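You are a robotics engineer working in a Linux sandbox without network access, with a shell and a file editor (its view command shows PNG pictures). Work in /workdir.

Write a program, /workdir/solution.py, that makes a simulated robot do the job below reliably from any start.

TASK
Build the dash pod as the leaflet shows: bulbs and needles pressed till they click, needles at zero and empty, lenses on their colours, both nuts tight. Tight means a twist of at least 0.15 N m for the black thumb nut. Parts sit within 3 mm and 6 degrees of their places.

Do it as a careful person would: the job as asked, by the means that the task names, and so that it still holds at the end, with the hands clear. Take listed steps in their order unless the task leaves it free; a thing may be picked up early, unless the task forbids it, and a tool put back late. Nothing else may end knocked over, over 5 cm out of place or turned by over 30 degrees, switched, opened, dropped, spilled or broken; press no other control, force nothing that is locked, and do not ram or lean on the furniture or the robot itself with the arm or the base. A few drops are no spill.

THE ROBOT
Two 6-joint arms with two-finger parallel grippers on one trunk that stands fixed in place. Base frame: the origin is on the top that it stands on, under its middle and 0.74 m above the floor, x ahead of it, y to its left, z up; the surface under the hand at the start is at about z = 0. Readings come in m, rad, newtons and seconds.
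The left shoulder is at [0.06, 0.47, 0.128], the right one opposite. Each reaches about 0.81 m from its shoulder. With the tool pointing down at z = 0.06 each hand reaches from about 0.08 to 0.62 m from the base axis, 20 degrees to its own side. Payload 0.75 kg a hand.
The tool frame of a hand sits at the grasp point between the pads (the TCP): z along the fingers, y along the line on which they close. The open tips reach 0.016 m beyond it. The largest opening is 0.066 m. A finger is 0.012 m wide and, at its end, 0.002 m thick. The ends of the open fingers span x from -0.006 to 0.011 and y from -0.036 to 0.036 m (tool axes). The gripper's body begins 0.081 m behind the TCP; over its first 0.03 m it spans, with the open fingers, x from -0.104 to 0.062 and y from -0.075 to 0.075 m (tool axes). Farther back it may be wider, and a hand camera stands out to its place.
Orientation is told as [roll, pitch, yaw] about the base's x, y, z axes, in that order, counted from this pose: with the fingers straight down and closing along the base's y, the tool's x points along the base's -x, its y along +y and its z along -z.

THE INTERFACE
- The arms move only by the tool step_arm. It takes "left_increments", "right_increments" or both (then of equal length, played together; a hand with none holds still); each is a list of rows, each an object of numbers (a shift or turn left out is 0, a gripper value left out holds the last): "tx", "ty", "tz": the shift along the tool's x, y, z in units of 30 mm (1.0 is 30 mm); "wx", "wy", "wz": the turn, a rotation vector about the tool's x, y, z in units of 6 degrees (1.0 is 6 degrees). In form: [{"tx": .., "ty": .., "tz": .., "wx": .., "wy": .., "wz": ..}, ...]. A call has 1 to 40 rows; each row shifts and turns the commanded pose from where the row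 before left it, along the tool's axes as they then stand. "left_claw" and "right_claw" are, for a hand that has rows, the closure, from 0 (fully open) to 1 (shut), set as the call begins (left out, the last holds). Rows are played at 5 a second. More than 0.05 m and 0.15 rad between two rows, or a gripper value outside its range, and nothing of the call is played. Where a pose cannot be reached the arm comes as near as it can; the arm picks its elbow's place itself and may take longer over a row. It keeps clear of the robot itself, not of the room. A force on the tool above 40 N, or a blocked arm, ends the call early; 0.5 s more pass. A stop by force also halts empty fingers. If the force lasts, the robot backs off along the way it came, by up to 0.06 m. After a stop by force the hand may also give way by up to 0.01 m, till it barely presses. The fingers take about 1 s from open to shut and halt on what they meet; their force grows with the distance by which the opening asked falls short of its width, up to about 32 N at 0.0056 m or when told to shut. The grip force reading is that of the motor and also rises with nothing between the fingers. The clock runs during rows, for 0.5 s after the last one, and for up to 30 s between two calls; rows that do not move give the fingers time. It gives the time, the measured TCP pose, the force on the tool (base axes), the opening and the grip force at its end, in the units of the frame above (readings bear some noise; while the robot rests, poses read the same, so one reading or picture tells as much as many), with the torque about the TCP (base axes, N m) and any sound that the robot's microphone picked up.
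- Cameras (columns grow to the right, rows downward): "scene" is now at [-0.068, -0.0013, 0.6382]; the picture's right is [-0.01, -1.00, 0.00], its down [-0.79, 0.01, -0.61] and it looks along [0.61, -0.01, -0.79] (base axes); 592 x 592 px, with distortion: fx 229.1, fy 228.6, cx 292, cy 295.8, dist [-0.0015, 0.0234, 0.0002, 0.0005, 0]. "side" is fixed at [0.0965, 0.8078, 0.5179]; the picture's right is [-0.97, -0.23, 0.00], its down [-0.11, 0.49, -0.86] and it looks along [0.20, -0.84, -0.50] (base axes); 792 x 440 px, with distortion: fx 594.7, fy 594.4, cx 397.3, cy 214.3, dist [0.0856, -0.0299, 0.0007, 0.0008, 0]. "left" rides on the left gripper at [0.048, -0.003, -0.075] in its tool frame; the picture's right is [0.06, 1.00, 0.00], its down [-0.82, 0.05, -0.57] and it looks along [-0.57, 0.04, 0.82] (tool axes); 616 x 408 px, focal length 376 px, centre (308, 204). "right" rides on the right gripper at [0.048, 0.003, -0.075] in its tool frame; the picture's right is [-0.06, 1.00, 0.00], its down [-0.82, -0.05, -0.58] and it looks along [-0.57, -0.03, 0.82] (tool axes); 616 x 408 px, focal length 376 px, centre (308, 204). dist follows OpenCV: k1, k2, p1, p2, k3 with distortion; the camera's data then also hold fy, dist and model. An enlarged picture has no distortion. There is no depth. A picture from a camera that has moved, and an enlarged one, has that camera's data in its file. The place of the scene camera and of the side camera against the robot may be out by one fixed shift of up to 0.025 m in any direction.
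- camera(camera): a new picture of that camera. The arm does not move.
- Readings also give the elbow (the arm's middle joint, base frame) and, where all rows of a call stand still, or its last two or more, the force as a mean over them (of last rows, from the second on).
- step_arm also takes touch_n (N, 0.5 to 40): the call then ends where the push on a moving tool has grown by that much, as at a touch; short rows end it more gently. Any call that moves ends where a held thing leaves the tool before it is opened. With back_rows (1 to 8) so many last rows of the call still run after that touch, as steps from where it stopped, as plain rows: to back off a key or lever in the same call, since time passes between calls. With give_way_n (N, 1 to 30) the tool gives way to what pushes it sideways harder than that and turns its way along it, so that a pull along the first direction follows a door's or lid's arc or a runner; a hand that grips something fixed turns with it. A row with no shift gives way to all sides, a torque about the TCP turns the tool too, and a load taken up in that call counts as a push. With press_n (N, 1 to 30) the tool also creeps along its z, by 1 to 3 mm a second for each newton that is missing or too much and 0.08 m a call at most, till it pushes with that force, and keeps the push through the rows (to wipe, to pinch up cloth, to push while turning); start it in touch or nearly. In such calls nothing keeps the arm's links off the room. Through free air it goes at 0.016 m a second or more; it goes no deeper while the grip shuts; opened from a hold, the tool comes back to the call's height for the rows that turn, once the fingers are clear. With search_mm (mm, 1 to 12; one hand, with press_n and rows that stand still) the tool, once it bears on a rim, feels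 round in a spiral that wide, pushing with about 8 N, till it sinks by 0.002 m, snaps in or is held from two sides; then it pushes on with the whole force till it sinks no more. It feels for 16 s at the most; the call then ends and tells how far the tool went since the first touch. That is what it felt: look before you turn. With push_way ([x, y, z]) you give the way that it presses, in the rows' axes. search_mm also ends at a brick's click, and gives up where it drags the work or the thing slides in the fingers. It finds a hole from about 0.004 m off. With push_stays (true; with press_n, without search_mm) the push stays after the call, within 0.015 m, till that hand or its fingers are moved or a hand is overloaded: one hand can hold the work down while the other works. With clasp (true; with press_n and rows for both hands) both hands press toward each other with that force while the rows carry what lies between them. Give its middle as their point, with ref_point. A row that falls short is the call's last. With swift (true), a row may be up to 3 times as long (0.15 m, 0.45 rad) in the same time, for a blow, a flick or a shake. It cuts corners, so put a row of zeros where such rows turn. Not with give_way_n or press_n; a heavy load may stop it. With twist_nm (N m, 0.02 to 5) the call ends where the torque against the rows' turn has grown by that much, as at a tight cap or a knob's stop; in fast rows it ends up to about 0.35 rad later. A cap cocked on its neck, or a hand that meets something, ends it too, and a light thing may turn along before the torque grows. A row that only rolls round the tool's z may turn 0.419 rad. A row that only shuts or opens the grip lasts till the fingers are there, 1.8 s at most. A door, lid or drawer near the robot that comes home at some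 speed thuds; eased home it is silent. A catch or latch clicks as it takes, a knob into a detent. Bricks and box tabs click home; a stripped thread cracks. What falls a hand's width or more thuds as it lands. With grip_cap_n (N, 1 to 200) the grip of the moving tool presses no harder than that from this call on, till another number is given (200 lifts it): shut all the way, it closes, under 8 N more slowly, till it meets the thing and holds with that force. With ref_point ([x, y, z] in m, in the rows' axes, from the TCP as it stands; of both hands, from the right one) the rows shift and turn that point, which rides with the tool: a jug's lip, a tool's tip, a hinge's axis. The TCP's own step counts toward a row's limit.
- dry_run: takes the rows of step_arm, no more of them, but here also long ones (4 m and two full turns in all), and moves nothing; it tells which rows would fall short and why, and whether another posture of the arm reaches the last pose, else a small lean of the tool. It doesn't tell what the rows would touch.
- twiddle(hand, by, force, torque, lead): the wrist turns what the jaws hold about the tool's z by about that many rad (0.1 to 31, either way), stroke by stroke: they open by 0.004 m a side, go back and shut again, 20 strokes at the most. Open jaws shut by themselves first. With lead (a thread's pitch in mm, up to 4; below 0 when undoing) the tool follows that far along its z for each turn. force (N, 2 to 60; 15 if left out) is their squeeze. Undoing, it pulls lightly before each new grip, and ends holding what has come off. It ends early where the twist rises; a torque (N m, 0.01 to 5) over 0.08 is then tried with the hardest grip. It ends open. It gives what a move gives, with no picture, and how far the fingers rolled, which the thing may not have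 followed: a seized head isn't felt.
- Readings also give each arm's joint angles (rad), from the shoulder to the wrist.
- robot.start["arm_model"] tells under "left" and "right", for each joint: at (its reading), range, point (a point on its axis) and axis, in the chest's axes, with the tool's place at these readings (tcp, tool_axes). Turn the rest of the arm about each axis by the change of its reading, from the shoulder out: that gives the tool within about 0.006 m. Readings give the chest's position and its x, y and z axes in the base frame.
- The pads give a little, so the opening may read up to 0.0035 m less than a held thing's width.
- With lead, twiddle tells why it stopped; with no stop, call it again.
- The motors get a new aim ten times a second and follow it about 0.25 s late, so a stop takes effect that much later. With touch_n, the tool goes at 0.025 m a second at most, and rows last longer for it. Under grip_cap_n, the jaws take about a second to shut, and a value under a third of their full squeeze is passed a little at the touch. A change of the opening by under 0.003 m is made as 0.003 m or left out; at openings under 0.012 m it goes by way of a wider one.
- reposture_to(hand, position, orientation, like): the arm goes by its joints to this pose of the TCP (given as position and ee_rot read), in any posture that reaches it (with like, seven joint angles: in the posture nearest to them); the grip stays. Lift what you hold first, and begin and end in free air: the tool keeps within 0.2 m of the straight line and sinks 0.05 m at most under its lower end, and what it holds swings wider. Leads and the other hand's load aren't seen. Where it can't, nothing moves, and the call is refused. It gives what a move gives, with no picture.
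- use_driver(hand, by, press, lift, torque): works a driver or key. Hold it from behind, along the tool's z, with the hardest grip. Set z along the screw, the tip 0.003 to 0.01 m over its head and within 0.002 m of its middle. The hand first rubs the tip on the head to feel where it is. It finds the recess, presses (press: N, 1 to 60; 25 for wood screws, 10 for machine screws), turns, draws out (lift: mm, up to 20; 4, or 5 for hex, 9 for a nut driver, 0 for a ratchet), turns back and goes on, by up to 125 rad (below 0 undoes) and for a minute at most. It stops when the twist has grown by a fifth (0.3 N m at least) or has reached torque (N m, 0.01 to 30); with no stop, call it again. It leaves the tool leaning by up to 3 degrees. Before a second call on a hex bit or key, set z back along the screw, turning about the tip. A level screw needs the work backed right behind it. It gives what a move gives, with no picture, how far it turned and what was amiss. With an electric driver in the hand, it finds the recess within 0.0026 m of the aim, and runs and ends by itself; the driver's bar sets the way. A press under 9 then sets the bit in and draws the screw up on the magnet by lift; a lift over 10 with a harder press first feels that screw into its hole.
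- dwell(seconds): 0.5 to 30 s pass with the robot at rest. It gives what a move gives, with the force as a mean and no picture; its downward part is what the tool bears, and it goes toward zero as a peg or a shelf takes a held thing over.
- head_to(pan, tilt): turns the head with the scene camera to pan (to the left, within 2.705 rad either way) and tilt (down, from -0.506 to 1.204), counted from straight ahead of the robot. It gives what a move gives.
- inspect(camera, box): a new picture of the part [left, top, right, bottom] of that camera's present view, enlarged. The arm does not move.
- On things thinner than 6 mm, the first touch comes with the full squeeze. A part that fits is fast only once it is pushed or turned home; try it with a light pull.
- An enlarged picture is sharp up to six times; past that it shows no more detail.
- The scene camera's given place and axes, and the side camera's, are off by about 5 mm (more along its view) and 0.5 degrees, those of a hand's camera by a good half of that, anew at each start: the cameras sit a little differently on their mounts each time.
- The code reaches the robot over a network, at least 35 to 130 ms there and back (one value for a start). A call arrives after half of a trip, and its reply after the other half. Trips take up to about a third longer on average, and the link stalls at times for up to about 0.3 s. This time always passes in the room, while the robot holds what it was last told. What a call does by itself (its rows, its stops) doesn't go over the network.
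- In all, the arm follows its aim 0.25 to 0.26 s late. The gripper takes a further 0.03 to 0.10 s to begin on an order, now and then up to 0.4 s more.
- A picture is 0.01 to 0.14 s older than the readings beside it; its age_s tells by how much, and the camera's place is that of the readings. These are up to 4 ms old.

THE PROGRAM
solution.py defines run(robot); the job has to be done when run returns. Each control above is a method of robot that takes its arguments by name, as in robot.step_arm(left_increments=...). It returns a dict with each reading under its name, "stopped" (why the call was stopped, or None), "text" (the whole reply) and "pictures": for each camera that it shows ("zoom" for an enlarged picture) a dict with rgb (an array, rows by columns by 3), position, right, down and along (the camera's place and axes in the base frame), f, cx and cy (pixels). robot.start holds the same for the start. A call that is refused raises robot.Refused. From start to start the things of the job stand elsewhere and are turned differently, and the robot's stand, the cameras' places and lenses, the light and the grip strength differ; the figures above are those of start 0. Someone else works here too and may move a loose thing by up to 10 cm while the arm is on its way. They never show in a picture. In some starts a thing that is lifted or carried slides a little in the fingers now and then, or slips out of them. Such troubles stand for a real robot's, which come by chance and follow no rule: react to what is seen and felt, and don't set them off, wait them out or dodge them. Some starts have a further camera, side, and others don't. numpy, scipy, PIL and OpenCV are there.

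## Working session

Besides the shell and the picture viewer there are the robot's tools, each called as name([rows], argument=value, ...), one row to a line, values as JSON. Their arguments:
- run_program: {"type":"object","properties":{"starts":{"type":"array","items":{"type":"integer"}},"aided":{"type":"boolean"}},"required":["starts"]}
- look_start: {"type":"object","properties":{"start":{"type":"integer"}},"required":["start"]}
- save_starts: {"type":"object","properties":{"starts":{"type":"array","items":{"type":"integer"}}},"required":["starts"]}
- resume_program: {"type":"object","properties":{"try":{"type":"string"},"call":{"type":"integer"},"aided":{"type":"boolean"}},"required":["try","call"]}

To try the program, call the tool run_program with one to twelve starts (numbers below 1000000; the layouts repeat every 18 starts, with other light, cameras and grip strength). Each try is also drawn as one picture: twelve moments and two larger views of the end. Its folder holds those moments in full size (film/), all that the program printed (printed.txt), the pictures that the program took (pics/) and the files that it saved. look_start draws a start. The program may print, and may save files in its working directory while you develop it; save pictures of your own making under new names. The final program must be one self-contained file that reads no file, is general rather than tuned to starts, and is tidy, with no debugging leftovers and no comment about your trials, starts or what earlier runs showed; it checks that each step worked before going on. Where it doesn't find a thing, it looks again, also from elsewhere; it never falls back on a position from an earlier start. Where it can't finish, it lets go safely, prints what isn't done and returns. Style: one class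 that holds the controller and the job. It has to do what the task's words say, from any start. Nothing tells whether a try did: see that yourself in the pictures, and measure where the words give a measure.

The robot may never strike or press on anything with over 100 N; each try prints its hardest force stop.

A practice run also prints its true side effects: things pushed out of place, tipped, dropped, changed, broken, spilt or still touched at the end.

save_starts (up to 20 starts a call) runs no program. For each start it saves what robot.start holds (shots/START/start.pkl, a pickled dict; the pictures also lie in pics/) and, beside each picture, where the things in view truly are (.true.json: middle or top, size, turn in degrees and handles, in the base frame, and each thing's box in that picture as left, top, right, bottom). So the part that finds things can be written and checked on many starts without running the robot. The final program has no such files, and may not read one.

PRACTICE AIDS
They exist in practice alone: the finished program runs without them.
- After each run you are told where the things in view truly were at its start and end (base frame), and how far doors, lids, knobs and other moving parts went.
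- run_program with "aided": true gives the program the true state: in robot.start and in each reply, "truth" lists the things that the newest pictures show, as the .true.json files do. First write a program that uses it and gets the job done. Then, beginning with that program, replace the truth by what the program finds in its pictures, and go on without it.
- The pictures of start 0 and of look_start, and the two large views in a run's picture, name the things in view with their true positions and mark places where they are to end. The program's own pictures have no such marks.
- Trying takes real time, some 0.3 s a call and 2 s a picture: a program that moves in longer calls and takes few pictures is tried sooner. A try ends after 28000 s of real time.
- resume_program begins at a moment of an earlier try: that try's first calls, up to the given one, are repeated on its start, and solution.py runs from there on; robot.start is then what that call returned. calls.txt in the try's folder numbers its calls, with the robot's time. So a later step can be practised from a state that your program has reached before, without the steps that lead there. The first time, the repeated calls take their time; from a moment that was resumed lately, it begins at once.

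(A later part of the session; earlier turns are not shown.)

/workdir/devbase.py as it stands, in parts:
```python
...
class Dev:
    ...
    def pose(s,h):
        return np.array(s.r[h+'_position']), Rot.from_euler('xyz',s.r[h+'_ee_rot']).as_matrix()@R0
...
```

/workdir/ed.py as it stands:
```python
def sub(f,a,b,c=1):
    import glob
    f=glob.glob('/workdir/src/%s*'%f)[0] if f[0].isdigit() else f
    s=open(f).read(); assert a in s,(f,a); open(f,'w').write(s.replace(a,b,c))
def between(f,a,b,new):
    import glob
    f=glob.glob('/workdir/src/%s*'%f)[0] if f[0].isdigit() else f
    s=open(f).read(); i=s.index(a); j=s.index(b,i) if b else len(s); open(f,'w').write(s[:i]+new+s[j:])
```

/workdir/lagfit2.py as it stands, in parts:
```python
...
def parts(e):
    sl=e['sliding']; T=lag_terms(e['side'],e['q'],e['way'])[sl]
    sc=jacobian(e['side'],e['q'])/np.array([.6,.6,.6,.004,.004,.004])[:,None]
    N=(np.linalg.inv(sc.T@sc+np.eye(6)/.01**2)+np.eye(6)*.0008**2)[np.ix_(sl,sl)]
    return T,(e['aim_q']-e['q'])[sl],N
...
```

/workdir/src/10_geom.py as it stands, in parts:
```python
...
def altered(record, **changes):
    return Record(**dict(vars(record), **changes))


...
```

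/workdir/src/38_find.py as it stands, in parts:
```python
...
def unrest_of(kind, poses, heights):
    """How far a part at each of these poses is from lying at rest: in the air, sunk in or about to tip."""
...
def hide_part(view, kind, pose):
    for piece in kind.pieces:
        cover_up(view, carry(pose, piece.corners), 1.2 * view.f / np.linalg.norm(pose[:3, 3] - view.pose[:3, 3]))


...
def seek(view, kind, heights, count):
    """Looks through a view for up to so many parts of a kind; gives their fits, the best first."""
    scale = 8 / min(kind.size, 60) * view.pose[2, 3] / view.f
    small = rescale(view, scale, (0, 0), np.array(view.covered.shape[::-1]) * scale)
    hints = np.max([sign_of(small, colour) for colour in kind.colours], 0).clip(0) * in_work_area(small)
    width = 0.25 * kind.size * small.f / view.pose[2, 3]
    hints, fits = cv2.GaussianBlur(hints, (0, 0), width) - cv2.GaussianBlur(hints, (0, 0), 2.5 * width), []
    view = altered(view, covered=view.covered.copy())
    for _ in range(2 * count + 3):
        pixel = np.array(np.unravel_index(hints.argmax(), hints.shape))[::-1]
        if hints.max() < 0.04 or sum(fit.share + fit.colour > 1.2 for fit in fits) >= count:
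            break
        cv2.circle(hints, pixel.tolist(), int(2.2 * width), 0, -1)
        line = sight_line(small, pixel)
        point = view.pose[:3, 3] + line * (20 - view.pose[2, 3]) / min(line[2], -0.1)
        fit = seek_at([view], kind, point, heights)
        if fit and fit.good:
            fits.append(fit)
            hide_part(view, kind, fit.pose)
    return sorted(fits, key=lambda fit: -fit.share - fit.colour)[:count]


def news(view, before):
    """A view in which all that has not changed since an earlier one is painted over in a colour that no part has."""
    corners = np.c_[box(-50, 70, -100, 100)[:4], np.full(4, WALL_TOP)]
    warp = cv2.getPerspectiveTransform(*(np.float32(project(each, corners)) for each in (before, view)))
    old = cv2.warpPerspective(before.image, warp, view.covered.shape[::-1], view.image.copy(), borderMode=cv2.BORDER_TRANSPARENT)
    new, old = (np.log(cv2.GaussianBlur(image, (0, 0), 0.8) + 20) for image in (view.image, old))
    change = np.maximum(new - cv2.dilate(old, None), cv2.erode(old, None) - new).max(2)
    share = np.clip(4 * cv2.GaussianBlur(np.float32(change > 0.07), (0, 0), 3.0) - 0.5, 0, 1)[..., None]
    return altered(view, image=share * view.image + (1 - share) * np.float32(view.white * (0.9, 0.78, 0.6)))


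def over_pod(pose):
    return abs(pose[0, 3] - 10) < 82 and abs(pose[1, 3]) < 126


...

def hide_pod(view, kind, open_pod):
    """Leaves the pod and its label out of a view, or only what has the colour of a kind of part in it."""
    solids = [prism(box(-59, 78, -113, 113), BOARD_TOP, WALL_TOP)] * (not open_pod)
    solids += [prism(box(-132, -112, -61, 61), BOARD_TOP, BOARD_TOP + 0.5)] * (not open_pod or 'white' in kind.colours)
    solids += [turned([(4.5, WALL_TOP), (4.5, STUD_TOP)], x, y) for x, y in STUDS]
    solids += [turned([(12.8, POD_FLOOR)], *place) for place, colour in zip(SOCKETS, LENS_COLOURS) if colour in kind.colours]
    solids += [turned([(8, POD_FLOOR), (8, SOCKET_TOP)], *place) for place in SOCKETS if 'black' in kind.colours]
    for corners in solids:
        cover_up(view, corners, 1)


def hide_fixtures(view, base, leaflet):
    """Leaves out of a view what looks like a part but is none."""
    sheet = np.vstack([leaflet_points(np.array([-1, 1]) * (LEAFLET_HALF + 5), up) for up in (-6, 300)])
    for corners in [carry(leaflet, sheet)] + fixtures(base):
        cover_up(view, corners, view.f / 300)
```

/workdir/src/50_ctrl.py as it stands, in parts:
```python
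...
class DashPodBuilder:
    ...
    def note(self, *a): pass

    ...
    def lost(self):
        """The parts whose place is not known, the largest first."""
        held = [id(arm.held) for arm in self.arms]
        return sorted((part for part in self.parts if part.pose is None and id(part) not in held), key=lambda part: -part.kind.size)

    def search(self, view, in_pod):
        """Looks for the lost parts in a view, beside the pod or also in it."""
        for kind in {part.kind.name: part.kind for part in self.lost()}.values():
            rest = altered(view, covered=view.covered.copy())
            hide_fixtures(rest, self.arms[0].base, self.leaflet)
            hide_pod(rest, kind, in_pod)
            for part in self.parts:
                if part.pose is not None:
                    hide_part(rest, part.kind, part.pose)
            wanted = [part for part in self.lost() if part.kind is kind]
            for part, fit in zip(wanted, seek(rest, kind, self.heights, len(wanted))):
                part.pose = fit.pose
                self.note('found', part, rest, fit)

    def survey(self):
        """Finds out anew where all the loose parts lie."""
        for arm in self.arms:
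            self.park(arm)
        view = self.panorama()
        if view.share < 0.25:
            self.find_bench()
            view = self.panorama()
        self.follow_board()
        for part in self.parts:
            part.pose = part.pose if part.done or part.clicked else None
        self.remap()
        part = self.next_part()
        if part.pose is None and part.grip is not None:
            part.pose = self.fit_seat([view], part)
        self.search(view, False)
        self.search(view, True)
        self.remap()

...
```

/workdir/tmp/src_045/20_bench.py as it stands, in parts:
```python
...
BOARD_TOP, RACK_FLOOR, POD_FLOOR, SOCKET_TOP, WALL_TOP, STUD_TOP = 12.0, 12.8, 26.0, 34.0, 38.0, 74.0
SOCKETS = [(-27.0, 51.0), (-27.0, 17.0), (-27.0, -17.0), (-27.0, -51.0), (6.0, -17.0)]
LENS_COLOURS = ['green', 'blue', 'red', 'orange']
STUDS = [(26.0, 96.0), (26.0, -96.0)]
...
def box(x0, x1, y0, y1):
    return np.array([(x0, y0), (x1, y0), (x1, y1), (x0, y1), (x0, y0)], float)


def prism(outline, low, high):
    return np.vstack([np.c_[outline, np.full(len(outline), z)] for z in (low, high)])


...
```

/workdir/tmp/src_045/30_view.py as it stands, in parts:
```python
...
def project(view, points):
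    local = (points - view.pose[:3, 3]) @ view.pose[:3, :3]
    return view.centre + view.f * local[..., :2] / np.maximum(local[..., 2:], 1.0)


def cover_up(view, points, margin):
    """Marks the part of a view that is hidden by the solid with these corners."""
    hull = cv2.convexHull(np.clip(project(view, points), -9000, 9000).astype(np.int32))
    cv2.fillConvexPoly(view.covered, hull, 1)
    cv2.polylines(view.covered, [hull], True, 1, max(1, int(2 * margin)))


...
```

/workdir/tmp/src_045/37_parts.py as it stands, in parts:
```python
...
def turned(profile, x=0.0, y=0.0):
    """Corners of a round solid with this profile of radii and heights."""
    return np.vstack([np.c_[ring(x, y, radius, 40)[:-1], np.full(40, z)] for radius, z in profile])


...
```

```bash
cd /workdir; cat src/80_job.py src/60_plan.py devx.py exp.py; cat t6.py; cat ev.sh lg.sh
```

```text
    # ------------------------------------------------------------ the job

    def next_part(self):
        return next((part for part in self.parts if not part.done), self.parts[-1])

    def mount(self, part):
        """Does what is still to be done for a part to be in its seat and fast."""
        self.get_ready()
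        self.empty_hands(part)
        if any(part is other for other in self.lost()):
            self.hunt(part)
        if not part.clicked and (part.pose is None or not self.seated(part)):
            self.bring(part)
        if part.kind.name == 'nut':
            self.tighten(part)
        if part.kind.clicks and not part.clicked and self.seated(part):
            self.press(part)
        if not (part.clicked if part.kind.clicks else self.seated(part)):
            raise Trouble('the %s is not home in its seat' % part.kind.name)
        part.done = True

    def withdraw(self, arm):
        """Gets a hand clear of the work; it keeps a part only if that is loose and properly held."""
        if self.parked(arm) and arm.held is None:
            return
        if arm.held is not None and arm.held.clicked:
            self.let_go(arm, arm.held)
        elif not self.holds(arm):
            arm.held = None
            self.jaws(arm, min(66.0, arm.width + 2 * PLAY + 2), rows=4)
        self.lift(arm, np.clip(130 - self.tool(arm)[2, 3], 5, 60))

    def empty_hands(self, but=None):
        for arm in self.arms:
            if arm.held is not None and arm.held is not but:
                self.remap()
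                self.set_down(arm, arm.held)

    def recover(self, tries):
        """Gets ready for another try: a part that is still held is put down after two failures."""
        for arm in self.arms:
            self.shunned.append(self.tool(arm))
            self.withdraw(arm)
            self.aim_here(arm)
        if tries > 1:
            self.empty_hands()
        if all(arm.held is None for arm in self.arms):
            self.survey()

    def persist(self, step, limit):
        """Tries a step again and again, with ever more varied grasps; says whether it worked."""
        self.shunned = []
        for tries in range(limit):
            self.unrest = 1.5 * max(tries - 1, 0)
            try:
                if tries and self.leaflet is not None:
                    self.recover(tries)
                step()
                return True
            except (Trouble, self.robot.Refused) as trouble:
                print('Trouble: %s' % trouble)
                self.note('TROUBLE', trouble)
        return False

    def get_ready(self):
        """Finds the bench and the parts and calibrates the hands, as far as that is still to be done."""
        if self.leaflet is None:
            for arm in self.arms:
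                self.aim_here(arm)
                self.park(arm)
            self.place_robot(inverse(flat(inverse(self.find_bench()))))
            self.map_ground()
            self.survey()
        for arm in self.arms:
            if arm.white is None:
                self.calibrate(arm)

    def leave(self):
        """Puts down what is still held and takes both hands away."""
        self.empty_hands()
        for arm in self.arms:
            self.park(arm)

    def build(self):
        for _ in range(2 * len(self.parts)):
            if self.next_part().done or not self.persist(lambda: self.mount(self.next_part()), 12):
                break
        self.persist(self.leave, 3)
        missing = [part.kind.name for part in self.parts if not (part.done and self.seated(part))]
        print('Not done: ' + ', '.join(missing) if missing else 'The dash pod is built.')
    # ------------------------------------------------------------ planning

    def remap(self, without=None):
        """Draws the height map anew, with every part that lies somewhere but one."""
        self.heights = self.ground.copy()
        for part in self.parts:
            if part.pose is not None and part is not without:
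                paint_part(self.heights, part.kind, part.pose)
        self.grown = widen(self.heights)

    def stance_costs(self, tools, width, least=0.05):
        """How ill each of these tool poses suits each arm; infinite where it cannot get there."""
        q = np.array([joints_for(arm, np.array([tools, shift(z=45.0) @ tools])) for arm in self.arms])
        spare = slack(q).min(1)
        costs = np.where(spare > least, 0.2 / np.maximum(spare, 0.05), np.inf) + 4 * (1 + tools[:, 2, 2])
        for tool in self.shunned:
            alike = (tools[:, :3, :3] * tool[:3, :3]).sum((1, 2)) - 3
            costs += 4 * np.exp(5 * alike) * (np.linalg.norm(tools[:, :3, 3] - tool[:3, 3], axis=1) < 45)
        alive = np.isfinite(costs).any(0)
        margin = room(self.grown, tools[alive], width)
        costs[:, alive] += np.where(margin > 0, 3 / np.maximum(margin, 1), np.inf)
        for arm, postures, row in zip(self.arms, q, costs):
            near = np.isfinite(row) & (postures[0, :, 2] > 1.9)
            row[near] += np.where(berth(arm.side, postures[0, near], width) > 7, 0, np.inf)
        return costs

    def grasp_costs(self, kind, pose, wanted=True):
        """The cost of each grasp of a part at a pose: by arm, turn and variant."""
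        tools = pose @ kind.grasps
        roll = np.abs(tools[..., 2, 1])
        alive = np.isfinite(kind.grasp_costs) & (tools[..., 2, 2] < -0.5) & (roll < 0.5) & wanted
        costs = np.full((2, *alive.shape), np.inf)
        for chosen, width in ((alive & ~by_ends(kind.grasps), kind.width), (alive & by_ends(kind.grasps), kind.length)):
            costs[:, chosen] = self.stance_costs(tools[chosen], opening(width)) + (kind.grasp_costs / 2 + 6 * roll)[chosen]
        return costs

    def onward_costs(self, part):
        """What each grasp costs from there on: at the part's seat, or else by way of a new grasp."""
        kind, lean = part.kind, np.abs(lean_of(part.kind.grasps))
        costs = self.grasp_costs(kind, part.seat, (lean < 0.01) | (kind.name != 'nut'))
        costs = costs.min(1, keepdims=True) if kind.round else costs
        blade_down = ('needle' in kind.name) & (kind.grasps[..., 0, 2] > -0.55)
        return np.minimum(costs, np.select([by_ends(kind.grasps), lean < 0.95, blade_down, lean < 2.5], [80, 20, 60, 40], 60))

    def best_grasp(self, part, pose, onward, wanted=True):
        """The arm and the grasp with which to take a part up from a pose, and what they cost."""
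        costs = self.grasp_costs(part.kind, pose, wanted) + onward + self.dice.uniform(0, self.unrest, part.kind.grasp_costs.shape)
        side, turn, variant = np.unravel_index(costs.argmin(), costs.shape)
        return self.arms[side], part.kind.grasps[turn, variant], costs.min()

    def best_rake(self, part, width):
        """The arm, and where its hand goes down, for one finger to draw a part into the open along the tool's -y."""
        skin = carry(part.pose, part.kind.skin)
        low, high = skin.min(0), skin.max(0)
        x, y, turn, lean = self.dice.uniform((*low[:2] - 6, 0, -0.7), (*high[:2] + 6, 2 * np.pi, 0.7), (12000, 4)).T
        tools = shift(x, y, low[2] + 4) @ spin('z', turn) @ spin('y', lean) @ DOWN @ shift(-PAD_MIDDLE, -width / 2, -TIP)
        swept = np.abs(carry(inverse(tools), skin) - (PAD_MIDDLE, width / 2 - 4, 0)) < (4, 4, TIP - 1)
        tools = tools[swept.all(2).sum(1) > 2]
        self.remap()
        costs = 3 * self.stance_costs(tools, width)
        self.remap(part)
        drawn = skin - RAKE * tools[:, None, :3, 1]
        costs += 20 * (height_at(self.grown[8], drawn) > low[2] + 2).mean(1) + 20 * (height_at(self.heights, drawn) < low[2] - 3).mean(1)
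        costs += np.where(room(self.grown, tools @ shift(y=-RAKE), width) > 0, 0, np.inf)
        self.remap()
        if not np.isfinite(costs).any():
            raise Trouble('no finger can get at the %s' % part.kind.name)
        side, best = np.unravel_index(costs.argmin(), costs.shape)
        return self.arms[side], tools[best]

    def seat_costs(self, arm, part, seats, heights, least):
        """How ill it suits a hand to let its part go in each of these seats, or at some heights over them."""
        tools = seats @ inverse(part.grip)
        return np.min([self.stance_costs(shift(z=height) @ tools, opening(part.width), least)[int(arm.side < 0)] + 3 * height
                       for height in heights], 0)

    def best_seat(self, arm, part):
        """The seat of a part, turned so as to suit the hand that holds it; None if that cannot get it there."""
        seats = part.seat @ spin('z', TURNS if part.kind.round else TURNS[:1])
        costs = self.seat_costs(arm, part, seats, (0.0, 1.5), 0.04)
        if np.isfinite(costs).any() and (part.kind.name != 'nut' or part.grip[2, 2] < -0.995):
            return seats[costs.argmin()]
        return None

    def stations(self, part, lean):
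        """Tool poses of a given lean in which the held part rests on a free piece of the board."""
        attitude = spin('y', np.clip(lean, *LEAN_LIMITS)) @ DOWN @ inverse(PAD)
        skin = carry(part.grip, part.kind.skin)
        fingers = carry(attitude, np.vstack(on_fingers(FINGER, 0.0)))
        low = min(carry(attitude, skin)[:, 2].min(), fingers[:, 2].min() - 0.8)
        x, y, turn = self.dice.uniform((-118, -325, 0), (90, 325, 2 * np.pi), (2500, 3)).T
        tools = shift(x, y, BOARD_TOP - low) @ spin('z', turn) @ attitude
        under = carry(tools, skin[::4])
        free = (height_at(self.grown[12], under).max(1) == BOARD_TOP) & (height_at(self.heights, under).min(1) == BOARD_TOP)
        return tools[free & ((np.abs(x + 80) < 20) | (np.abs(y) > 130))]

    def best_station(self, arm, part):
        """Where a hand can put its part down for a better grasp, and the lean it then swings to, if any."""
        kind, side = part.kind, int(arm.side < 0)
        leans = wrap(lean_of(inverse(part.grip)) - np.radians([0, 90, -90, 180])) * ~by_ends(inverse(part.grip))
        excess = np.abs(leans - np.clip(leans, *LEAN_LIMITS))
        attitude = (np.maximum(excess, 0.25) + (kind.name == 'bulb', 0.01, 0.01, 0.02)).argmin()
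        tools = self.stations(part, leans[attitude])
        costs = self.stance_costs(tools, opening(part.width))[side]
        if attitude in (1, 2) and excess[0] > 0.15:
            swing = PAD @ spin('y', LEAN_LIMITS[attitude - 1] - np.clip(leans[attitude], *LEAN_LIMITS)) @ inverse(PAD)
            costs += 2 * self.stance_costs(shift(z=3.0) @ tools @ swing, opening(part.width))[side]
            if np.isfinite(costs).any():
                return tools[costs.argmin()], True
        near = np.argsort(costs + np.linalg.norm(tools[:, :2, 3] - part.seat[:2, 3], axis=1) / 60)[:12]
        near, onward = near[np.isfinite(costs[near])], self.onward_costs(part)
        if not len(near):
            raise Trouble('there is no place to put the %s down' % kind.name)
        totals = [costs[i] + self.best_grasp(part, level(kind, tools[i] @ part.grip), onward)[2] for i in near]
        return tools[near[np.argmin(totals)]], False

import zlib,resource,pickle,time,os,json
np.set_printoptions(precision=2,suppress=True,linewidth=200)
MR=np.array([1,1,1,1e3,1e3,1e3]); DG=np.array([1,1,1,57.3,57.3,57.3])
ORG={s:o for ss,o in (((0,7,10,14),(350,-10)),((1,2,13,16),(350,-60)),((4,6,8),(350,40)),((3,11),(350,90)),((9,17),(250,-10)),((12,),(300,-10)),((5,),(300,40)),((15,),(300,40))) for s in ss}
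def overlay(view,kind,pose,H,size=300):
    e=shown_edges(view,kind,pose,H); c=project(view,carry(pose,kind.skin)); s=np.ptp(c,axis=0).max()*1.5+20; lo=(c.min(0)+c.max(0))/2-s/2; sc=size/s
    im=cv2.warpAffine((255*(view.image[:,:,::-1]/255)**.8).astype(np.uint8),np.array([[sc,0,-lo[0]*sc],[0,sc,-lo[1]*sc]]),(size,size),flags=cv2.INTER_CUBIC)
    for a in (project(view,e[:,:3])-lo)*sc: cv2.circle(im,tuple((a*16).astype(int).tolist()),8,(0,255,0),-1,cv2.LINE_AA,4)
    return im
def pack(v): return dict(vars(v),image=cv2.imencode('.jpg',v.image.round().astype(np.uint8),[1,97])[1],covered=cv2.imencode('.png',v.covered)[1],sighting=None)
def unpack(d): return Record(**dict(d,image=cv2.imdecode(d['image'],1).astype(np.float32),covered=cv2.imdecode(d['covered'],0)))
class Dev(DashPodBuilder):
    keep=False
    def __init__(s,robot):
        s.st=int(os.getcwd().split('start')[-1]); s.log=[]; s.t0=time.time(); s.f=open('log.txt','w'); s.n=0; os.makedirs('ov',exist_ok=True)
        if 'left' not in robot.start.get('pictures',{}):
            robot.start['pictures']={c:robot.camera(camera=c)['pictures'][c] for c in('left','right')}
        super().__init__(robot)
    def p(s,*a): print('%.0f'%s.reply['time'],*a,file=s.f,flush=True)
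    def take_in(s,reply):
        super().take_in(reply)
        x={k:v for k,v in reply.items() if not k.startswith(('left_','right_','chest','head','left j','right j')) and k not in('time','text','pictures','truth','arm_model') and v and k!='arm_model'}
        x={k:v for k,v in x.items() if k not in('arm_model','stops so far') and 'joints allow' not in k}
        if x: s.p('   REPLY',x)
    def note(s,tag,*a):
        if not isinstance(tag,str):
            view,expected=a; s.p('   look',tag.name,'share %.2f'%view.share,gap(expected,view.pose)*MR); return
        if tag in('refit','grip','seat'):
            part,views,fit,old,spread=a; pose,share=fit.pose,fit.share; M=shift(*part.kind.middle); s.n+=1
            if s.keep or share<.5: s.log.append(dict(kind='fit',n=s.n,tag=tag,name=part.kind.name,views=[pack(v) for v in views],H=zlib.compress(s.heights.astype(np.float16).tobytes(),1),old=old,new=pose,spread=spread,truth=s.near(part,pose)))
            im=np.hstack([overlay(v,part.kind,pose,s.heights,240) for v in views]); cv2.putText(im,'%d %s %.2f'%(s.n,tag,share),(3,30),0,.5,(0,0,255),1); cv2.imwrite('ov/%03d.jpg'%s.n,im)
            s.p(tag,'#%d'%s.n,part.kind.name,'s%.2f l%.2f c%.2f'%(share,fit.last,fit.colour),[len(shown_edges(v,part.kind,pose,s.heights)) for v in views],'moved',(gap(old@M,pose@M)*DG).round(1),'at',pose[:3,3].round(1),s.err(part,pose))
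        elif tag=='found':
            part,view,fit=a; s.n+=1; im=overlay(view,part.kind,fit.pose,s.heights); cv2.putText(im,'%d found %.2f %.2f'%(s.n,fit.share,fit.colour),(3,14),0,.5,(0,0,255),1); cv2.imwrite('ov/%03d.jpg'%s.n,im)
            s.p('found #%d'%s.n,part.kind.name,carry(fit.pose,part.kind.middle[None])[0],'lean %.0f share %.2f col %.2f'%(np.degrees(np.arccos(np.clip(fit.pose[2,2],-1,1))),fit.share,fit.colour))
        elif tag in('at grasp','closed'): s.p(tag,gap(a[1],s.tool(a[0]))*DG,'w %.1f'%a[0].width,'F',a[0].force)
        elif tag in('over','pushed'): s.log.append(dict(kind='push',tag=tag,F=a[3:],**{k:getattr(a[0],k) for k in('side','q','aim_q','force','torque')})); s.p(tag,*a[3:],gap(a[2],s.tool(a[0])@a[1].grip)*DG,'w %.1f'%a[0].width,'F',a[0].force)
        else: s.p(tag,*a)
    last={}
    def listen(s,r):
        super().listen(r)
        if r.get('heard') and s.snapping: s.p('   REPLY cam',r['heard'])
        tr=r.get('truth')
        if s.snapping: s.last=(tr['things'] if isinstance(tr,dict) else tr) or []
    snapping=False
    def snap(s,*a):
        s.snapping=True; r=super().snap(*a); s.snapping=False; return r
    def near(s,part,pose):
        names={'bulb':'dash bulb','nut':'black thumb nut','cover':'dash pod cover'}; n=names.get(part.kind.name,part.kind.name.replace(' lens',' lamp lens'))
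        c=carry(pose,part.kind.middle[None])[0]
        return min((dict(c=np.array(t['centre'])*1e3-np.r_[ORG[s.st%18],0],tilt=t.get('tilt'),yaw=t.get('yaw')) for t in s.last if t['name']==n),key=lambda t:np.linalg.norm(t['c']-c),default=None)
    def err(s,part,pose):
        t=s.near(part,pose)
        if not t: return ''
        e=carry(pose,part.kind.middle[None])[0]-t['c']
        return 'err %s tilt %.0f/%s yaw %.0f/%s%s'%(e.round(1),np.degrees(np.arccos(np.clip(pose[2,2],-1,1))),t['tilt'],np.degrees(np.arctan2(pose[1,0],pose[0,0])),t['yaw'],' BAD'*int(np.linalg.norm(e)>2.5))
    def truth(s):
        tr=s.robot.camera(camera='scene')['truth']; tr=tr['things'] if isinstance(tr,dict) else tr
        for t in tr: t['c']=np.array(t['centre'])*1e3-np.r_[ORG[s.st%18],0]
        return tr
    def mount(s,part):
        s.p('=====',part.kind.name); super().mount(part); M=shift(*part.kind.middle); s.p('DONE',part.kind.name,gap(part.seat@M,part.pose@M)*DG,'real %.0f cpu %.0f'%(time.time()-s.t0,time.process_time()))
    def panorama(s):
        v=super().panorama(); cv2.imwrite('ov/pano_%04d.jpg'%s.reply['time'],cv2.resize(v.image[:,:,::-1].astype(np.uint8),None,fx=.6,fy=.6,interpolation=cv2.INTER_AREA)); return v
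    def save(s): pickle.dump(s.log,open('log.pkl','wb'))
    def dump(s):
        s.take_in(s.robot.dwell(seconds=0.5)); s.p('DUMP',s.reply['time'])
        d=dict(arms=[dict(vars(a),held=[p is a.held for p in s.parts]) for a in s.arms],other={k:v for k,v in vars(s).items() if k in('ground','scene','leaflet','head')},parts=[{k:v for k,v in vars(p).items() if k not in('kind','seat')} for p in s.parts])
        d['other']['ground']=s.ground.astype(np.float16)
        import gzip; pickle.dump(d,gzip.open('st_%.1f.pkl'%s.reply['time'],'wb',1))
    def load(s):
        import glob,gzip
        f=min(sorted(glob.glob('/workdir/runs/*_start%d/st_*.pkl'%s.st))[::-1],key=lambda f:abs(float(f.split('st_')[-1][:-4])-s.reply['time'])); s.p('LOAD',f); d=pickle.load(gzip.open(f,'rb')); vars(s).update(d['other']); s.ground=s.ground.astype(np.float32)
        for a,b in zip(s.arms+s.parts,d['arms']+d['parts']): vars(a).update(b)
        for a in s.arms: a.held=next((p for p,h in zip(s.parts,a.held) if h),None)
        s.remap()
    def begin(s):
        if s.robot.start['time']>5: return s.load()
        s.get_ready()
        s.dump()
    def tr(s,part):
        names={'bulb':'dash bulb','nut':'black thumb nut','cover':'dash pod cover'}; n=names.get(part.kind.name,part.kind.name.replace(' lens',' lamp lens'))
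        c=carry(part.seat if part.pose is None else part.pose,part.kind.middle[None])[0]
        t=min((t for t in s.truth() if t['name']==n),key=lambda t:np.linalg.norm(t['c']-c),default=None)
        s.p('TRUTH',n,*((t['c'],t['tilt'],t['yaw']) if t else ()),'clicked',part.clicked)
    def follow(s,arm,path,*a,**k):
        q0=arm.q; super().follow(arm,path,*a,**k)
        s.log.append(dict(kind='follow',side=arm.side,q0=q0,path=np.array(path)[-8:],q=arm.q,aim_q=arm.aim_q,force=arm.force,t=s.reply['time'],held=arm.held and arm.held.kind.name))
class Drop(Dev):
    drops=0
    def swing(s,arm,goal):
        if not hasattr(s,'rng'): s.rng=np.random.default_rng(s.st)
        if arm.held is not None and s.drops<5 and s.rng.uniform()<0.2:
            path=s.route(arm,arm.q,goal)
            if path is not None:
                s.drops+=1; s.follow(arm,path[:1+s.rng.integers(len(path))]); s.p('DROP',arm.held.kind.name,(s.tool(arm)@arm.held.grip)[:3,3])
                s.jaws(arm,min(66,arm.width+12),rows=4); s.jaws(arm,0,rows=4); raise Trouble('DROPPED '+arm.held.kind.name)
        super().swing(arm,goal)
def run(robot):
    d=(Drop if 200<=int(os.getcwd().split('start')[-1])<400 else Dev)(robot); d.keep=True
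    try: d.build()
    finally: d.p('END real %.0f cpu %.0f'%(time.time()-d.t0,time.process_time()),'rss',resource.getrusage(0).ru_maxrss//1000); d.save()
from t5 import *
F=pickle.load(open('tmp/F.pkl','rb')); ims=[]
for i,j in ((2,None),(3,None),(10,9),(11,9),(13,None),(14,12),(17,16),(18,16),(21,None),(22,None),(24,23),(27,None),(33,32),(34,32)):
    e=D[i]; vs=[unpack(v) for v in e['views']]; k=KINDS[e['name']]; H=HH(e); t=time.time(); g=e['old'] if j is None else F[j]
    f=refit(vs,k,g,H); print(i,k.name,'%.2f %.2f %.2f'%(f.share,f.last,f.colour),f.there,errs(k,g,e['truth'])[:4].round(),errs(k,f.pose,e['truth'])[:4].round(),'%.0fs'%(time.time()-t),flush=True)
    ims.append(np.vstack([overlay(v,k,f.pose,H,140) for v in vs]))
cv2.imwrite('tmp/a.png',np.hstack(ims))
for d in runs/$1_start*; do echo "== $d: $(grep -c DONE $d/log.txt) done, $(tail -1 $d/log.txt) | $(tail -1 $d/printed.txt)"; grep "TROUBLE" $d/log.txt | cut -c1-150 | head -${2:-8}; done
# usage: lg.sh run start t0 t1 [extra filter]
awk -v a=$3 -v b=$4 '$1>=a && $1<=b' runs/$1_start$2/log.txt | grep -v "stops so far\|joints allow" | grep -v "${5:-look\|settle\|twist\|found\|stroke}" | sed 's/  */ /g; s/\[ /[/g; s/ \]/]/g' | cut -c1-170
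```

```bash
cd /workdir; cat t5.py; cat src/35_room.py src/37_parts.py; cat ed.py mk.sh
```

```text
from fn import *
D=pickle.load(open('tmp/inpod.pkl','rb'))
HH=lambda e:np.frombuffer(zlib.decompress(e['H']),np.float16).reshape(MAP_SHAPE).astype(np.float32)
if __name__=='__main__':
  ims=[]; F={}
  for i in (0,1,9,12,16,23,26,31,32):
    e=D[i]; v=unpack(e['views'][0]); b=unpack(e['ref']); k=KINDS[e['name']]; t=time.time()
    p=project(v,np.array([[135,135,40],[-135,-135,12.]])); v=rescale(v,1.,p.min(0),np.ptp(p,axis=0)); n=news(v,b)
    m=altered(n,covered=n.covered*0); cover_up(m,prism(box(-70,90,-125,125),12,80),1); n.image[m.covered==0]=v.white*(0.9,0.78,0.6)
    f=seek(n,tumbled(k),HH(e),1)
    if f:
        f=f[0]; F[i]=f.pose; print(i,k.name,'%.2f %.2f seen %.1f'%(f.share,f.colour,f.seen/k.size),errs(k,f.pose,e['truth']),'%.1fs'%(time.time()-t)); ims.append(overlay(n,k,f.pose,HH(e),220))
    else: print(i,k.name,'none')
  cv2.imwrite('tmp/a.png',np.hstack(ims)); pickle.dump(F,open('tmp/F.pkl','wb'))
# ---------------------------------------------------------------- room for the hand

MARGINS = (1, 2, 3, 5, 8, 12)


def box_skin(low, high, spacing):
    """Points over the surface of a box."""
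    axes = [np.linspace(a, b, int(np.ceil((b - a) / spacing)) + 1) for a, b in zip(low, high)]
    grid = np.stack(np.meshgrid(*axes), -1).reshape(-1, 3)
    return grid[np.any((grid == low) | (grid == high), 1)]


def finger_skin(levels, spacing):
    """Points round a finger at these distances along it."""
    corners, rings = FINGER.reshape(-1, 4, 3)[::-1], []
    for z in levels:
        x1, y0, x0, y1 = [np.interp(z, corners[:, 0, 2], corners[:, i, j]) for i, j in ((0, 0), (0, 1), (3, 0), (3, 1))]
        skin = box_skin((x0, y0, z), (x1, y1, z), spacing)
        rings.append(skin[np.any((skin[:, :2] == (x0, y0)) | (skin[:, :2] == (x1, y1)), 1)])
    return np.vstack(rings)


FINGER_END = finger_skin([15.9, 13, 10, 6, 2, -3, -8, -14, -20, -27], 5.0)
FINGER_ROOT = finger_skin([-36, -46, -62, -80], 18.0)
HAND_BODY = [box_skin((-34, -75, -112), (34, 75, -81), 20), box_skin((34, -14, -95), (62, 14, -70), 28),
             box_skin((-104, -26, -140), (-34, 26, -92), 20), box_skin((-34, -30, -235), (34, 30, -112), 34)]


def widen(heights):
    """The height map with everything on it grown sideways by each of the margins."""
    kernels = [np.ones((3, 3), np.uint8), cv2.getStructuringElement(cv2.MORPH_CROSS, (3, 3))]
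    grown = {}
    for margin in range(1, MARGINS[-1] + 1):
        heights = cv2.dilate(heights, kernels[margin % 2])
        if margin in MARGINS:
            grown[margin] = heights
    return grown


def headroom(heights, tools, points):
    """How high the lowest of these points of a tool stays over a height map."""
    points = carry(tools.astype(np.float32), points.astype(np.float32))
    return (points[..., 2] - height_at(heights, points)).min(-1)


def bulk(width):
    return np.vstack(HAND_BODY + on_fingers(FINGER_ROOT, width))


def room(grown, tools, width):
    """The margin (mm) that a hand keeps from all things at each of these poses; 0 where it has none."""
    margins = np.zeros(len(tools))
    fingers = np.vstack(on_fingers(FINGER_END, width))
    alive = np.flatnonzero(headroom(grown[1], tools, fingers) > 0.5)
    alive = alive[headroom(grown[8], tools[alive], bulk(width)) > 4]
    for margin in MARGINS[:-1]:
        alive = alive[headroom(grown[margin], tools[alive], fingers) > 0.5]
        margins[alive] = margin
    return margins


def berth(side, q, width):
    """How far a hand stays outside the space that the robot keeps free round its shoulder and its foot."""
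    tools, gaps = forward(side, q).astype(np.float32), []
    for points, radius, top in ((bulk(width), 88, 250), (np.vstack(on_fingers(FINGER_END[::3], width)), 110, 60)):
        x, y, z = np.moveaxis(carry(tools, np.float32(points)), -1, 0)
        gaps.append(np.maximum(np.hypot(x - 60, y - 470 * side) - radius, z - top).min(-1))
    return np.minimum(*gaps)


def aloft(grown, tools, width, load=np.zeros((0, 3))):
    """How high a hand and its load stay over everything near them."""
    points = np.vstack([bulk(width), *on_fingers(FINGER_END[::3], width), load])
    return headroom(grown[12], tools, points)


# ---------------------------------------------------------------- the parts

def turned(profile, x=0.0, y=0.0):
    """Corners of a round solid with this profile of radii and heights."""
    return np.vstack([np.c_[ring(x, y, radius, 40)[:-1], np.full(40, z)] for radius, z in profile])


def outside(planes, points):
    """About how far points lie outside a convex solid."""
    return (points @ planes[:, :3].T + planes[:, 3]).max(-1)


def pierced(planes, points, rays):
    """How far along their rays points enter a convex solid, and how far along they leave it."""
    rate = rays @ planes[:, :3].T
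    far = -(points @ planes[:, :3].T + planes[:, 3]) / np.where(np.abs(rate) < 1e-9, 1e-9, rate)
    return np.where(rate <= -1e-9, far, -np.inf).max(-1), np.where(rate > -1e-9, far, np.inf).min(-1)


def solid(corners, colour, spacing):
    """A convex piece: its planes, its edges with the normals on either side, and dots on its faces."""
    hull, edges = ConvexHull(corners), []
    normals = hull.equations[:, :3]
    for i, (triangle, neighbours) in enumerate(zip(hull.simplices, hull.neighbors)):
        for k, j in enumerate(neighbours):
            if i < j and normals[i] @ normals[j] < 0.9999:
                rows = edge_points(corners[np.delete(triangle, k)], None, 0, spacing)
                edges.append(np.c_[rows, np.tile(np.r_[normals[i], normals[j], normals[i] @ normals[j] < 0.8], (len(rows), 1))])
    triangles = corners[hull.simplices]
    areas = np.cumsum(np.linalg.norm(np.cross(*np.moveaxis(triangles[:, 1:] - triangles[:, :1], 1, 0)), axis=1) / 2)
    faces = np.searchsorted(areas, np.arange(0, areas[-1], 2 * spacing ** 2))
    shares = np.random.default_rng(0).dirichlet(np.ones(3), len(faces))
    return Record(corners=corners, planes=np.unique(hull.equations.round(6), axis=0), edges=np.vstack(edges), volume=hull.volume,
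                  dots=np.c_[(triangles[faces] * shares[..., None]).sum(1), normals[faces]], colour=colour)


def printed(edges, up=1):
    """Edges that lie on a part's top face, or on its bottom face."""
    return np.c_[edges[:, :6], up * edges[:, 6], np.tile((0, 0, up, 0, 0, up, 1), (len(edges), 1))]


def spot(outline, z, colour):
    """A patch of colour on a part's top face, or at a height of zero on its bottom face."""
    return Record(corners=np.c_[outline, np.full(len(outline), z)], colour=colour, up=1 if z else -1)


def attitudes(leans, count, rolls=(0,)):
    """Ways for a part to lie: with its axis at these angles to the vertical, toward so many sides."""
    return [spin('z', heading) @ spin('y', np.radians(lean)) @ spin('z', np.radians(roll))
            for lean in leans for roll in rolls for heading in np.arange(count) * 2 * np.pi / count]


def make_kind(name, shapes, marks, spacing, **facts):
    """A kind of part, with its origin in the middle of its underside.

    width, band and pivot: how wide it is where it is pinched, between which heights, and round which axis.
    mouth and clear: how far above its seat it has to find its way in, and is clear of what it goes over.
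    """
    pieces = [solid(corners, colour, spacing) for corners, colour in shapes]
    corners = np.vstack([piece.corners for piece in pieces])
    kind = Record(name=name, spacing=spacing, pieces=pieces, edges=np.vstack([piece.edges for piece in pieces] + marks),
                  skin=np.vstack([corners[::3]] + [piece.dots[::6, :3] for piece in pieces]),
                  mass=np.average([piece.corners.mean(0) for piece in pieces], 0, [piece.volume for piece in pieces]),
                  middle=(corners.min(0) + corners.max(0)) / 2, size=np.ptp(corners, axis=0).max(), length=corners[:, 2].max(),
                  **{'pivot': (0.0, 0.0), 'round': False, 'turns': False, 'clicks': False, 'clear': facts['mouth'],
                     'sway': 0.1, 'spots': [], 'even': False, **facts})
    kind.grasps, kind.grasp_costs = grasp_table(kind)
    return kind


def bulb_kind():
    shapes = [(turned([(3, 0), (4, 1), (4, 7)]), 'metal'), (turned([(5.85, 7), (5.85, 16)]), 'white'),
              (turned([(5.75, 16), (5.75, 19), (5.07, 21.8), (3.5, 23.5), (0.3, 24.4)]), 'yellow')]
    return make_kind('bulb', shapes, [], 1.2, width=11.7, band=(7, 18), mouth=7.0, round=True, clicks=True,
                     colours=('yellow', 'white'), rests=attitudes((0, 180), 1) + attitudes((55, 90, 125), 16))


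def lens_kind(colour):
    shapes = [(turned([(10.5, 0), (10.5, 28), (9, 30.5)]), colour)]
    marks = [printed(circle_points(0, 0, 0, 8.3, -1, 30), -1)]
    return make_kind(colour + ' lens', shapes, marks, 1.8, width=21.0, band=(2, 28), mouth=8.0, clear=26.0, round=True,
                     spots=[spot(ring(0, 0, 7.5), 0, 'hole')], colours=(colour,), even=True,
                     rests=attitudes((0, 180), 1) + attitudes((65, 90, 115), 16))


def gauge_kind(name, radius, colour, ticks, word):
    shapes = [(turned([(radius - 0.15, 0), (radius - 0.15, 23.2)]), colour),
              (turned([(radius - 2.1, 23.2), (radius - 2.1, 23.7)]), 'white'),
              (turned([(2, 23.7), (2, 29), (1.5, 29.5)]), 'brass'),
              (prism(box(radius - 1, radius + 6, -3.8, 3.8), 0, 8.1), 'black')]
    marks = [printed(circle_points(0, 0, 23.7, radius - 2.1, 1, 60))]
    for tick in np.radians(ticks):
        line = carry(spin('z', tick), np.c_[box(radius - 5.2, radius - 2.6, -0.4, 0.4), np.full(5, 23.7)])
        marks += [printed(edge_points(line[i:i + 2], None, -1, 0.8)) for i in (0, 2)]
    return make_kind(name, shapes, marks, radius / 10, width=2.0 * radius, band=(1, 23), mouth=7.0, clear=12.0, turns=True,
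                     spots=[spot(word, 23.7, 'print')], colours=('white',),
                     rests=attitudes((0, 180), 1) + attitudes((22, 90), 12))


def needle_kind(name, length, colour):
    blade = np.array([(5, -2.06), (length, -0.75), (length, 0.75), (5, 2.06)])
    shapes = [(turned([(6.5, 0), (6.5, 9), (5.5, 10)]), colour), (prism(blade, 2, 4.6), colour)]
    marks = [printed(circle_points(0, 0, 0, 2.3, -1, 14), -1)]
    return make_kind(name, shapes, marks, 1.0, width=13.0, band=(0, 9), mouth=6.0, clicks=True, turns=True,
                     spots=[spot(ring(0, 0, 2.0), 0, 'bore')], colours=(colour,),
                     rests=attitudes((0, 180), 60) + attitudes((90,), 16, (75, -75)))


def nut_kind():
    shapes = [(turned([(9.4, 0), (9.4, 3)]), 'black'), (turned([(11.4, 3), (11.9, 3.6), (11.9, 13.2), (11.2, 14)]), 'black')]
    marks = [printed(circle_points(0, 0, 0, 4.35, 0, 24), -1), printed(circle_points(0, 0, 13.9, 4.35, 0, 24))]
    return make_kind('nut', shapes, marks, 1.5, width=24.0, band=(3.5, 13), mouth=2.0, round=True, sway=0.03,
                     colours=('black',), even=True, rests=attitudes((0, 180), 1) + attitudes((35, 90, 145), 12))


def cover_kind():
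    shapes = [(prism(pod_outline(0.3), 0, 27.2), 'black'), (prism(box(60.3, 65.7, -54.7, 54.7), 27.2, 43.7), 'black')]
    shapes += [(turned([(9.2, 0), (9.2, 27.3)], x, y), 'black') for x, y in STUDS]
    marks = [printed(circle_points(x, y, 27.3, 4.7, 0, 16)) for x, y in STUDS]
    marks += [printed(edge_points(pod_outline(3.0), 27.2, 1, 4.0))]
    return make_kind('cover', shapes, marks, 4.0, width=6.0, band=(30, 43), mouth=36.0, pivot=(63.0, 0.0), sway=0.003,
                     spots=[spot(pod_outline(4.0), 27.2, 'glass')], colours=('black',), rests=attitudes((0,), 60))


def parts_list():
    """The parts in the order of the leaflet, each with the pose in which it has to end."""
    bulb, nut = bulb_kind(), nut_kind()
    seats = [(bulb, shift(*SOCKETS[i], SOCKET_TOP - 7)) for i in (3, 4, 2, 1, 0)]
    seats += [(lens_kind(colour), shift(*place, POD_FLOOR)) for colour, place in zip(LENS_COLOURS, SOCKETS)][::-1]
    fuel, speed = (shift(x, y, POD_FLOOR) @ spin('z', notch) for x, y, _, notch in RINGS)
    seats += [(gauge_kind('fuel gauge', 20, 'pale', (20, 160), box(-5.5, 5.5, -12, -8.3)), fuel),
              (gauge_kind('speedometer', 30, 'brass', range(-225, 46, 45), box(-8.5, 8.5, 12.7, 18.6)), speed),
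              (needle_kind('short needle', 16, 'orange'), fuel @ shift(z=24.0) @ spin('z', np.radians(160))),
              (needle_kind('long needle', 26, 'red'), speed @ shift(z=24.0) @ spin('z', np.radians(45))),
              (cover_kind(), shift(z=WALL_TOP))]
    seats += [(nut, shift(x, y, EAR_TOP)) for x, y in STUDS]
    return [Record(kind=kind, seat=seat, pose=None, grip=None, width=kind.width, done=False, clicked=False, sounded=False)
            for kind, seat in seats]


def paint_part(heights, kind, pose):
    """Raises a height map to the top of a part."""
    for piece in kind.pieces:
        corners = carry(pose, piece.corners)
        low = np.clip(np.floor(corners[:, :2].min(0) - MAP_CORNER).astype(int), 0, MAP_SHAPE)
        high = np.clip(np.ceil(corners[:, :2].max(0) - MAP_CORNER).astype(int) + 1, 0, MAP_SHAPE)
        cells = np.mgrid[low[0]:high[0], low[1]:high[1]].reshape(2, -1)
        floor = carry(inverse(pose), np.c_[cells.T + MAP_CORNER, np.zeros(cells.shape[1])])
        enter, leave = pierced(piece.planes - (0, 0, 0, 0.2), floor, pose[None, 2, :3])
        heights[tuple(cells)] = np.maximum(heights[tuple(cells)], np.where(enter < leave, leave, 0))


def shown_edges(view, kind, pose, heights):
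    """The edges of a part that a view shows, in the bench frame."""
    edges = kind.edges
    rays = unit(carry(inverse(pose), view.pose[None, :3, 3]) - edges[:, :3])
    first, second = (rays * edges[:, 7:10]).sum(1) > 0, (rays * edges[:, 10:13]).sum(1) > 0
    shown = np.flatnonzero((first != second) | (first & (edges[:, 13] > 0)))
    for piece in kind.pieces:
        enter, leave = pierced(piece.planes + (0, 0, 0, 0.12), edges[shown, :3], rays[shown])
        shown = shown[np.maximum(enter, 0) >= leave]
    edges = np.c_[carry(pose, edges[shown, :3]), edges[shown, 3:6] @ pose[:3, :3].T, edges[shown, 6]]
    edges = edges[in_picture(view, edges[:, :3])]
    return edges if heights is None else edges[unhidden(view, edges[:, :3] + (0, 0, 1.0), heights)]


def fit_part(views, kind, pose, heights, spread, reaches, step=np.zeros(6)):
    """Moves a part, from a step beside a pose on, till its edges lie on those of some views.

    Gives the pose, the length of edge in sight and the share of it that was met: in all, and in the last view.
    """
    to_middle = shift(*kind.middle)
    guess = pose @ to_middle
    middle, prior = nudge(guess, step), np.linalg.inv(spread)
    for reach in reaches:
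        sets, met, seen = [], np.zeros(len(views)), np.full(len(views), 1e-6)
        for i, view in enumerate(views):
            edges = shown_edges(view, kind, middle @ inverse(to_middle), heights)
            pixels = max(1.5, reach * view.f / np.linalg.norm(middle[:3, 3] - view.pose[:3, 3]))
            if len(edges) >= 12:
                runs = np.linalg.norm(np.cross(edges[:, 3:6], unit(edges[:, :3] - view.pose[:3, 3])), axis=1)
                sets.append((i, carry(inverse(middle), edges[:, :3]), runs, pixels, *find_edges(view, edges, pixels)))
        for _ in range(3):
            information, pull = prior, prior @ gap(middle, guess)
            for i, local, runs, pixels, found, normal, clear in sets:
                points = carry(middle, local)
                miss = ((found - project(views[i], points)) * normal).sum(1)
                weight = 0.6 * runs / kind.spacing * clear / (1 + (miss / (0.3 * pixels)) ** 2) ** 2
                terms = pixel_terms(views[i], points, normal, middle[:3, 3])
                information, pull = information + terms.T @ (terms * weight[:, None]), pull + terms.T @ (weight * miss)
                met[i], seen[i] = (runs * clear * (np.abs(miss) < 0.5 * pixels)).sum(), runs.sum()
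            middle = nudge(middle, np.linalg.solve(information, pull))
    miss = gap(guess, middle)
    return Record(pose=middle @ inverse(to_middle), seen=seen.sum(), share=met.sum() / seen.sum(), last=met[-1] / seen[-1],
                  surprise=np.sqrt(miss @ prior @ miss))


def spread_along(axes, shifts, turns):
    """The covariance of a pose that is uncertain by so much along and about the axes of another."""
    both = np.kron(np.eye(2), axes[:3, :3])
    return both @ np.diag(np.r_[shifts, turns] ** 2) @ both.T


def sub(f,a,b,c=1):
    import glob
    f=glob.glob('/workdir/src/%s*'%f)[0] if f[0].isdigit() else f
    s=open(f).read(); assert a in s,(f,a); open(f,'w').write(s.replace(a,b,c))
def between(f,a,b,new):
    import glob
    f=glob.glob('/workdir/src/%s*'%f)[0] if f[0].isdigit() else f
    s=open(f).read(); i=s.index(a); j=s.index(b,i) if b else len(s); open(f,'w').write(s[:i]+new+s[j:])
cat src/*.py devx.py exp.py > solution.py
```

```bash
cd /workdir; cat > t.py <<'EOF'
from ed import *
between('38','def news(view, before):','def over_pod','''def news(view, before):
    """A view of the pod in which all that has not changed since an earlier one is painted in a colour that no part has."""
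    corners = np.c_[box(-50, 70, -100, 100)[:4], np.full(4, WALL_TOP)]
    warp = cv2.getPerspectiveTransform(*(np.float32(project(each, corners)) for each in (before, view)))
    old = cv2.warpPerspective(before.image, warp, view.covered.shape[::-1], view.image.copy(), borderMode=cv2.BORDER_TRANSPARENT)
    new, old = (np.log(cv2.GaussianBlur(image, (0, 0), 0.8) + 20) for image in (view.image, old))
    changed = np.maximum(new - cv2.dilate(old, None), cv2.erode(old, None) - new).max(2) > 0.07
    pod = altered(view, covered=0 * view.covered)
    cover_up(pod, prism(box(-70, 90, -125, 125), BOARD_TOP, 80), 1)
    share = np.clip(4 * cv2.GaussianBlur(np.float32(changed), (0, 0), 3.0) - 0.5, 0, pod.covered > 0)[..., None]
    return altered(view, image=share * view.image + (1 - share) * np.float32(view.white * (0.9, 0.78, 0.6)))


''')
between('38','def hide_pod(view, kind, open_pod):','def hide_fixtures','''def pod_solids(kind, whole):
    """The whole pod and its label, or only what has the colour of a kind of part there."""
    solids = [prism(box(-59, 78, -113, 113), BOARD_TOP, WALL_TOP)] * whole
    solids += [prism(box(-132, -112, -61, 61), BOARD_TOP, BOARD_TOP + 0.5)] * (whole or 'white' in kind.colours)
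    solids += [turned([(4.5, WALL_TOP), (4.5, STUD_TOP)], x, y) for x, y in STUDS]
    solids += [turned([(12.8, POD_FLOOR)], *place) for place, colour in zip(SOCKETS, LENS_COLOURS) if colour in kind.colours]
    return solids + [turned([(8, POD_FLOOR), (8, SOCKET_TOP)], *place) for place in SOCKETS if 'black' in kind.colours]


''')
sub('38',"        if fit and fit.good:\n            fits.append(fit)","        if fit and fit.good and unrest_of(kind, fit.pose[None], heights)[0] < 10:\n            fits.append(fit)")
between('50','    def search(self, view, in_pod):','    def survey','''    def search(self, view, masks, shown=0):
        """Looks for the lost parts in a view, leaving out the solids that `masks` names and the known parts from `shown` on."""
        for kind in {part.kind.name: part.kind for part in self.lost()}.values():
            rest = altered(view, covered=view.covered.copy())
            hide_fixtures(rest, self.arms[0].base, self.leaflet)
            for corners in masks(kind):
                cover_up(rest, corners, 1)
            for part in self.parts[shown:]:
                if part.pose is not None:
                    hide_part(rest, part.kind, part.pose)
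            wanted = [part for part in self.lost() if part.kind is kind]
            for part, fit in zip(wanted, seek(rest, kind, self.heights, len(wanted))):
                part.pose = fit.pose
                self.note('found', part, rest, fit)

''')
EOF
grep -n "def cover_up" -A8 src/30_view.py; grep -n "def altered" -A4 src/10_geom.py; grep -n "BOARD_TOP" src/20_bench.py | head -3; grep -n "hide_pod\|\.search(" *.py src/*.py | grep -v "^solution"
```

```text
41:def cover_up(view, points, margin):
42-    """Marks the part of a view that is hidden by the solid with these corners."""
43-    hull = cv2.convexHull(np.clip(project(view, points), -9000, 9000).astype(np.int32))
44-    cv2.fillConvexPoly(view.covered, hull, 1)
45-    cv2.polylines(view.covered, [hull], True, 1, max(1, int(2 * margin)))
46-
47-
48-def sample(image, pixels):
49-    flat = pixels.reshape(-1, 2).astype(np.float32)
72:def altered(record, **changes):
73-    return Record(**dict(vars(record), **changes))
74-
75-
76-def wrap(angle):
3:BOARD_TOP, RACK_FLOOR, POD_FLOOR, SOCKET_TOP, WALL_TOP, STUD_TOP = 12.0, 12.8, 26.0, 34.0, 38.0, 74.0
56:    edges = [edge_points(box(-139.3, 139.3, -349.3, 349.3), BOARD_TOP, 1, 10),
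85:    shapes = [(box(-139, 139, -349, 349), BOARD_TOP), (box(-112, -88, 133, 317), 19.8), (box(-70, 88, -30, 30), 19.8),
t.py:16:between('38','def hide_pod(view, kind, open_pod):','def hide_fixtures','''def pod_solids(kind, whole):
src/38_find.py:311:def hide_pod(view, kind, open_pod):
src/50_ctrl.py:394:            hide_pod(rest, kind, in_pod)
src/50_ctrl.py:418:        self.search(view, False)
src/50_ctrl.py:419:        self.search(view, True)
src/50_ctrl.py:431:                self.search(view, False)
src/50_ctrl.py:432:                self.search(view, True)
```

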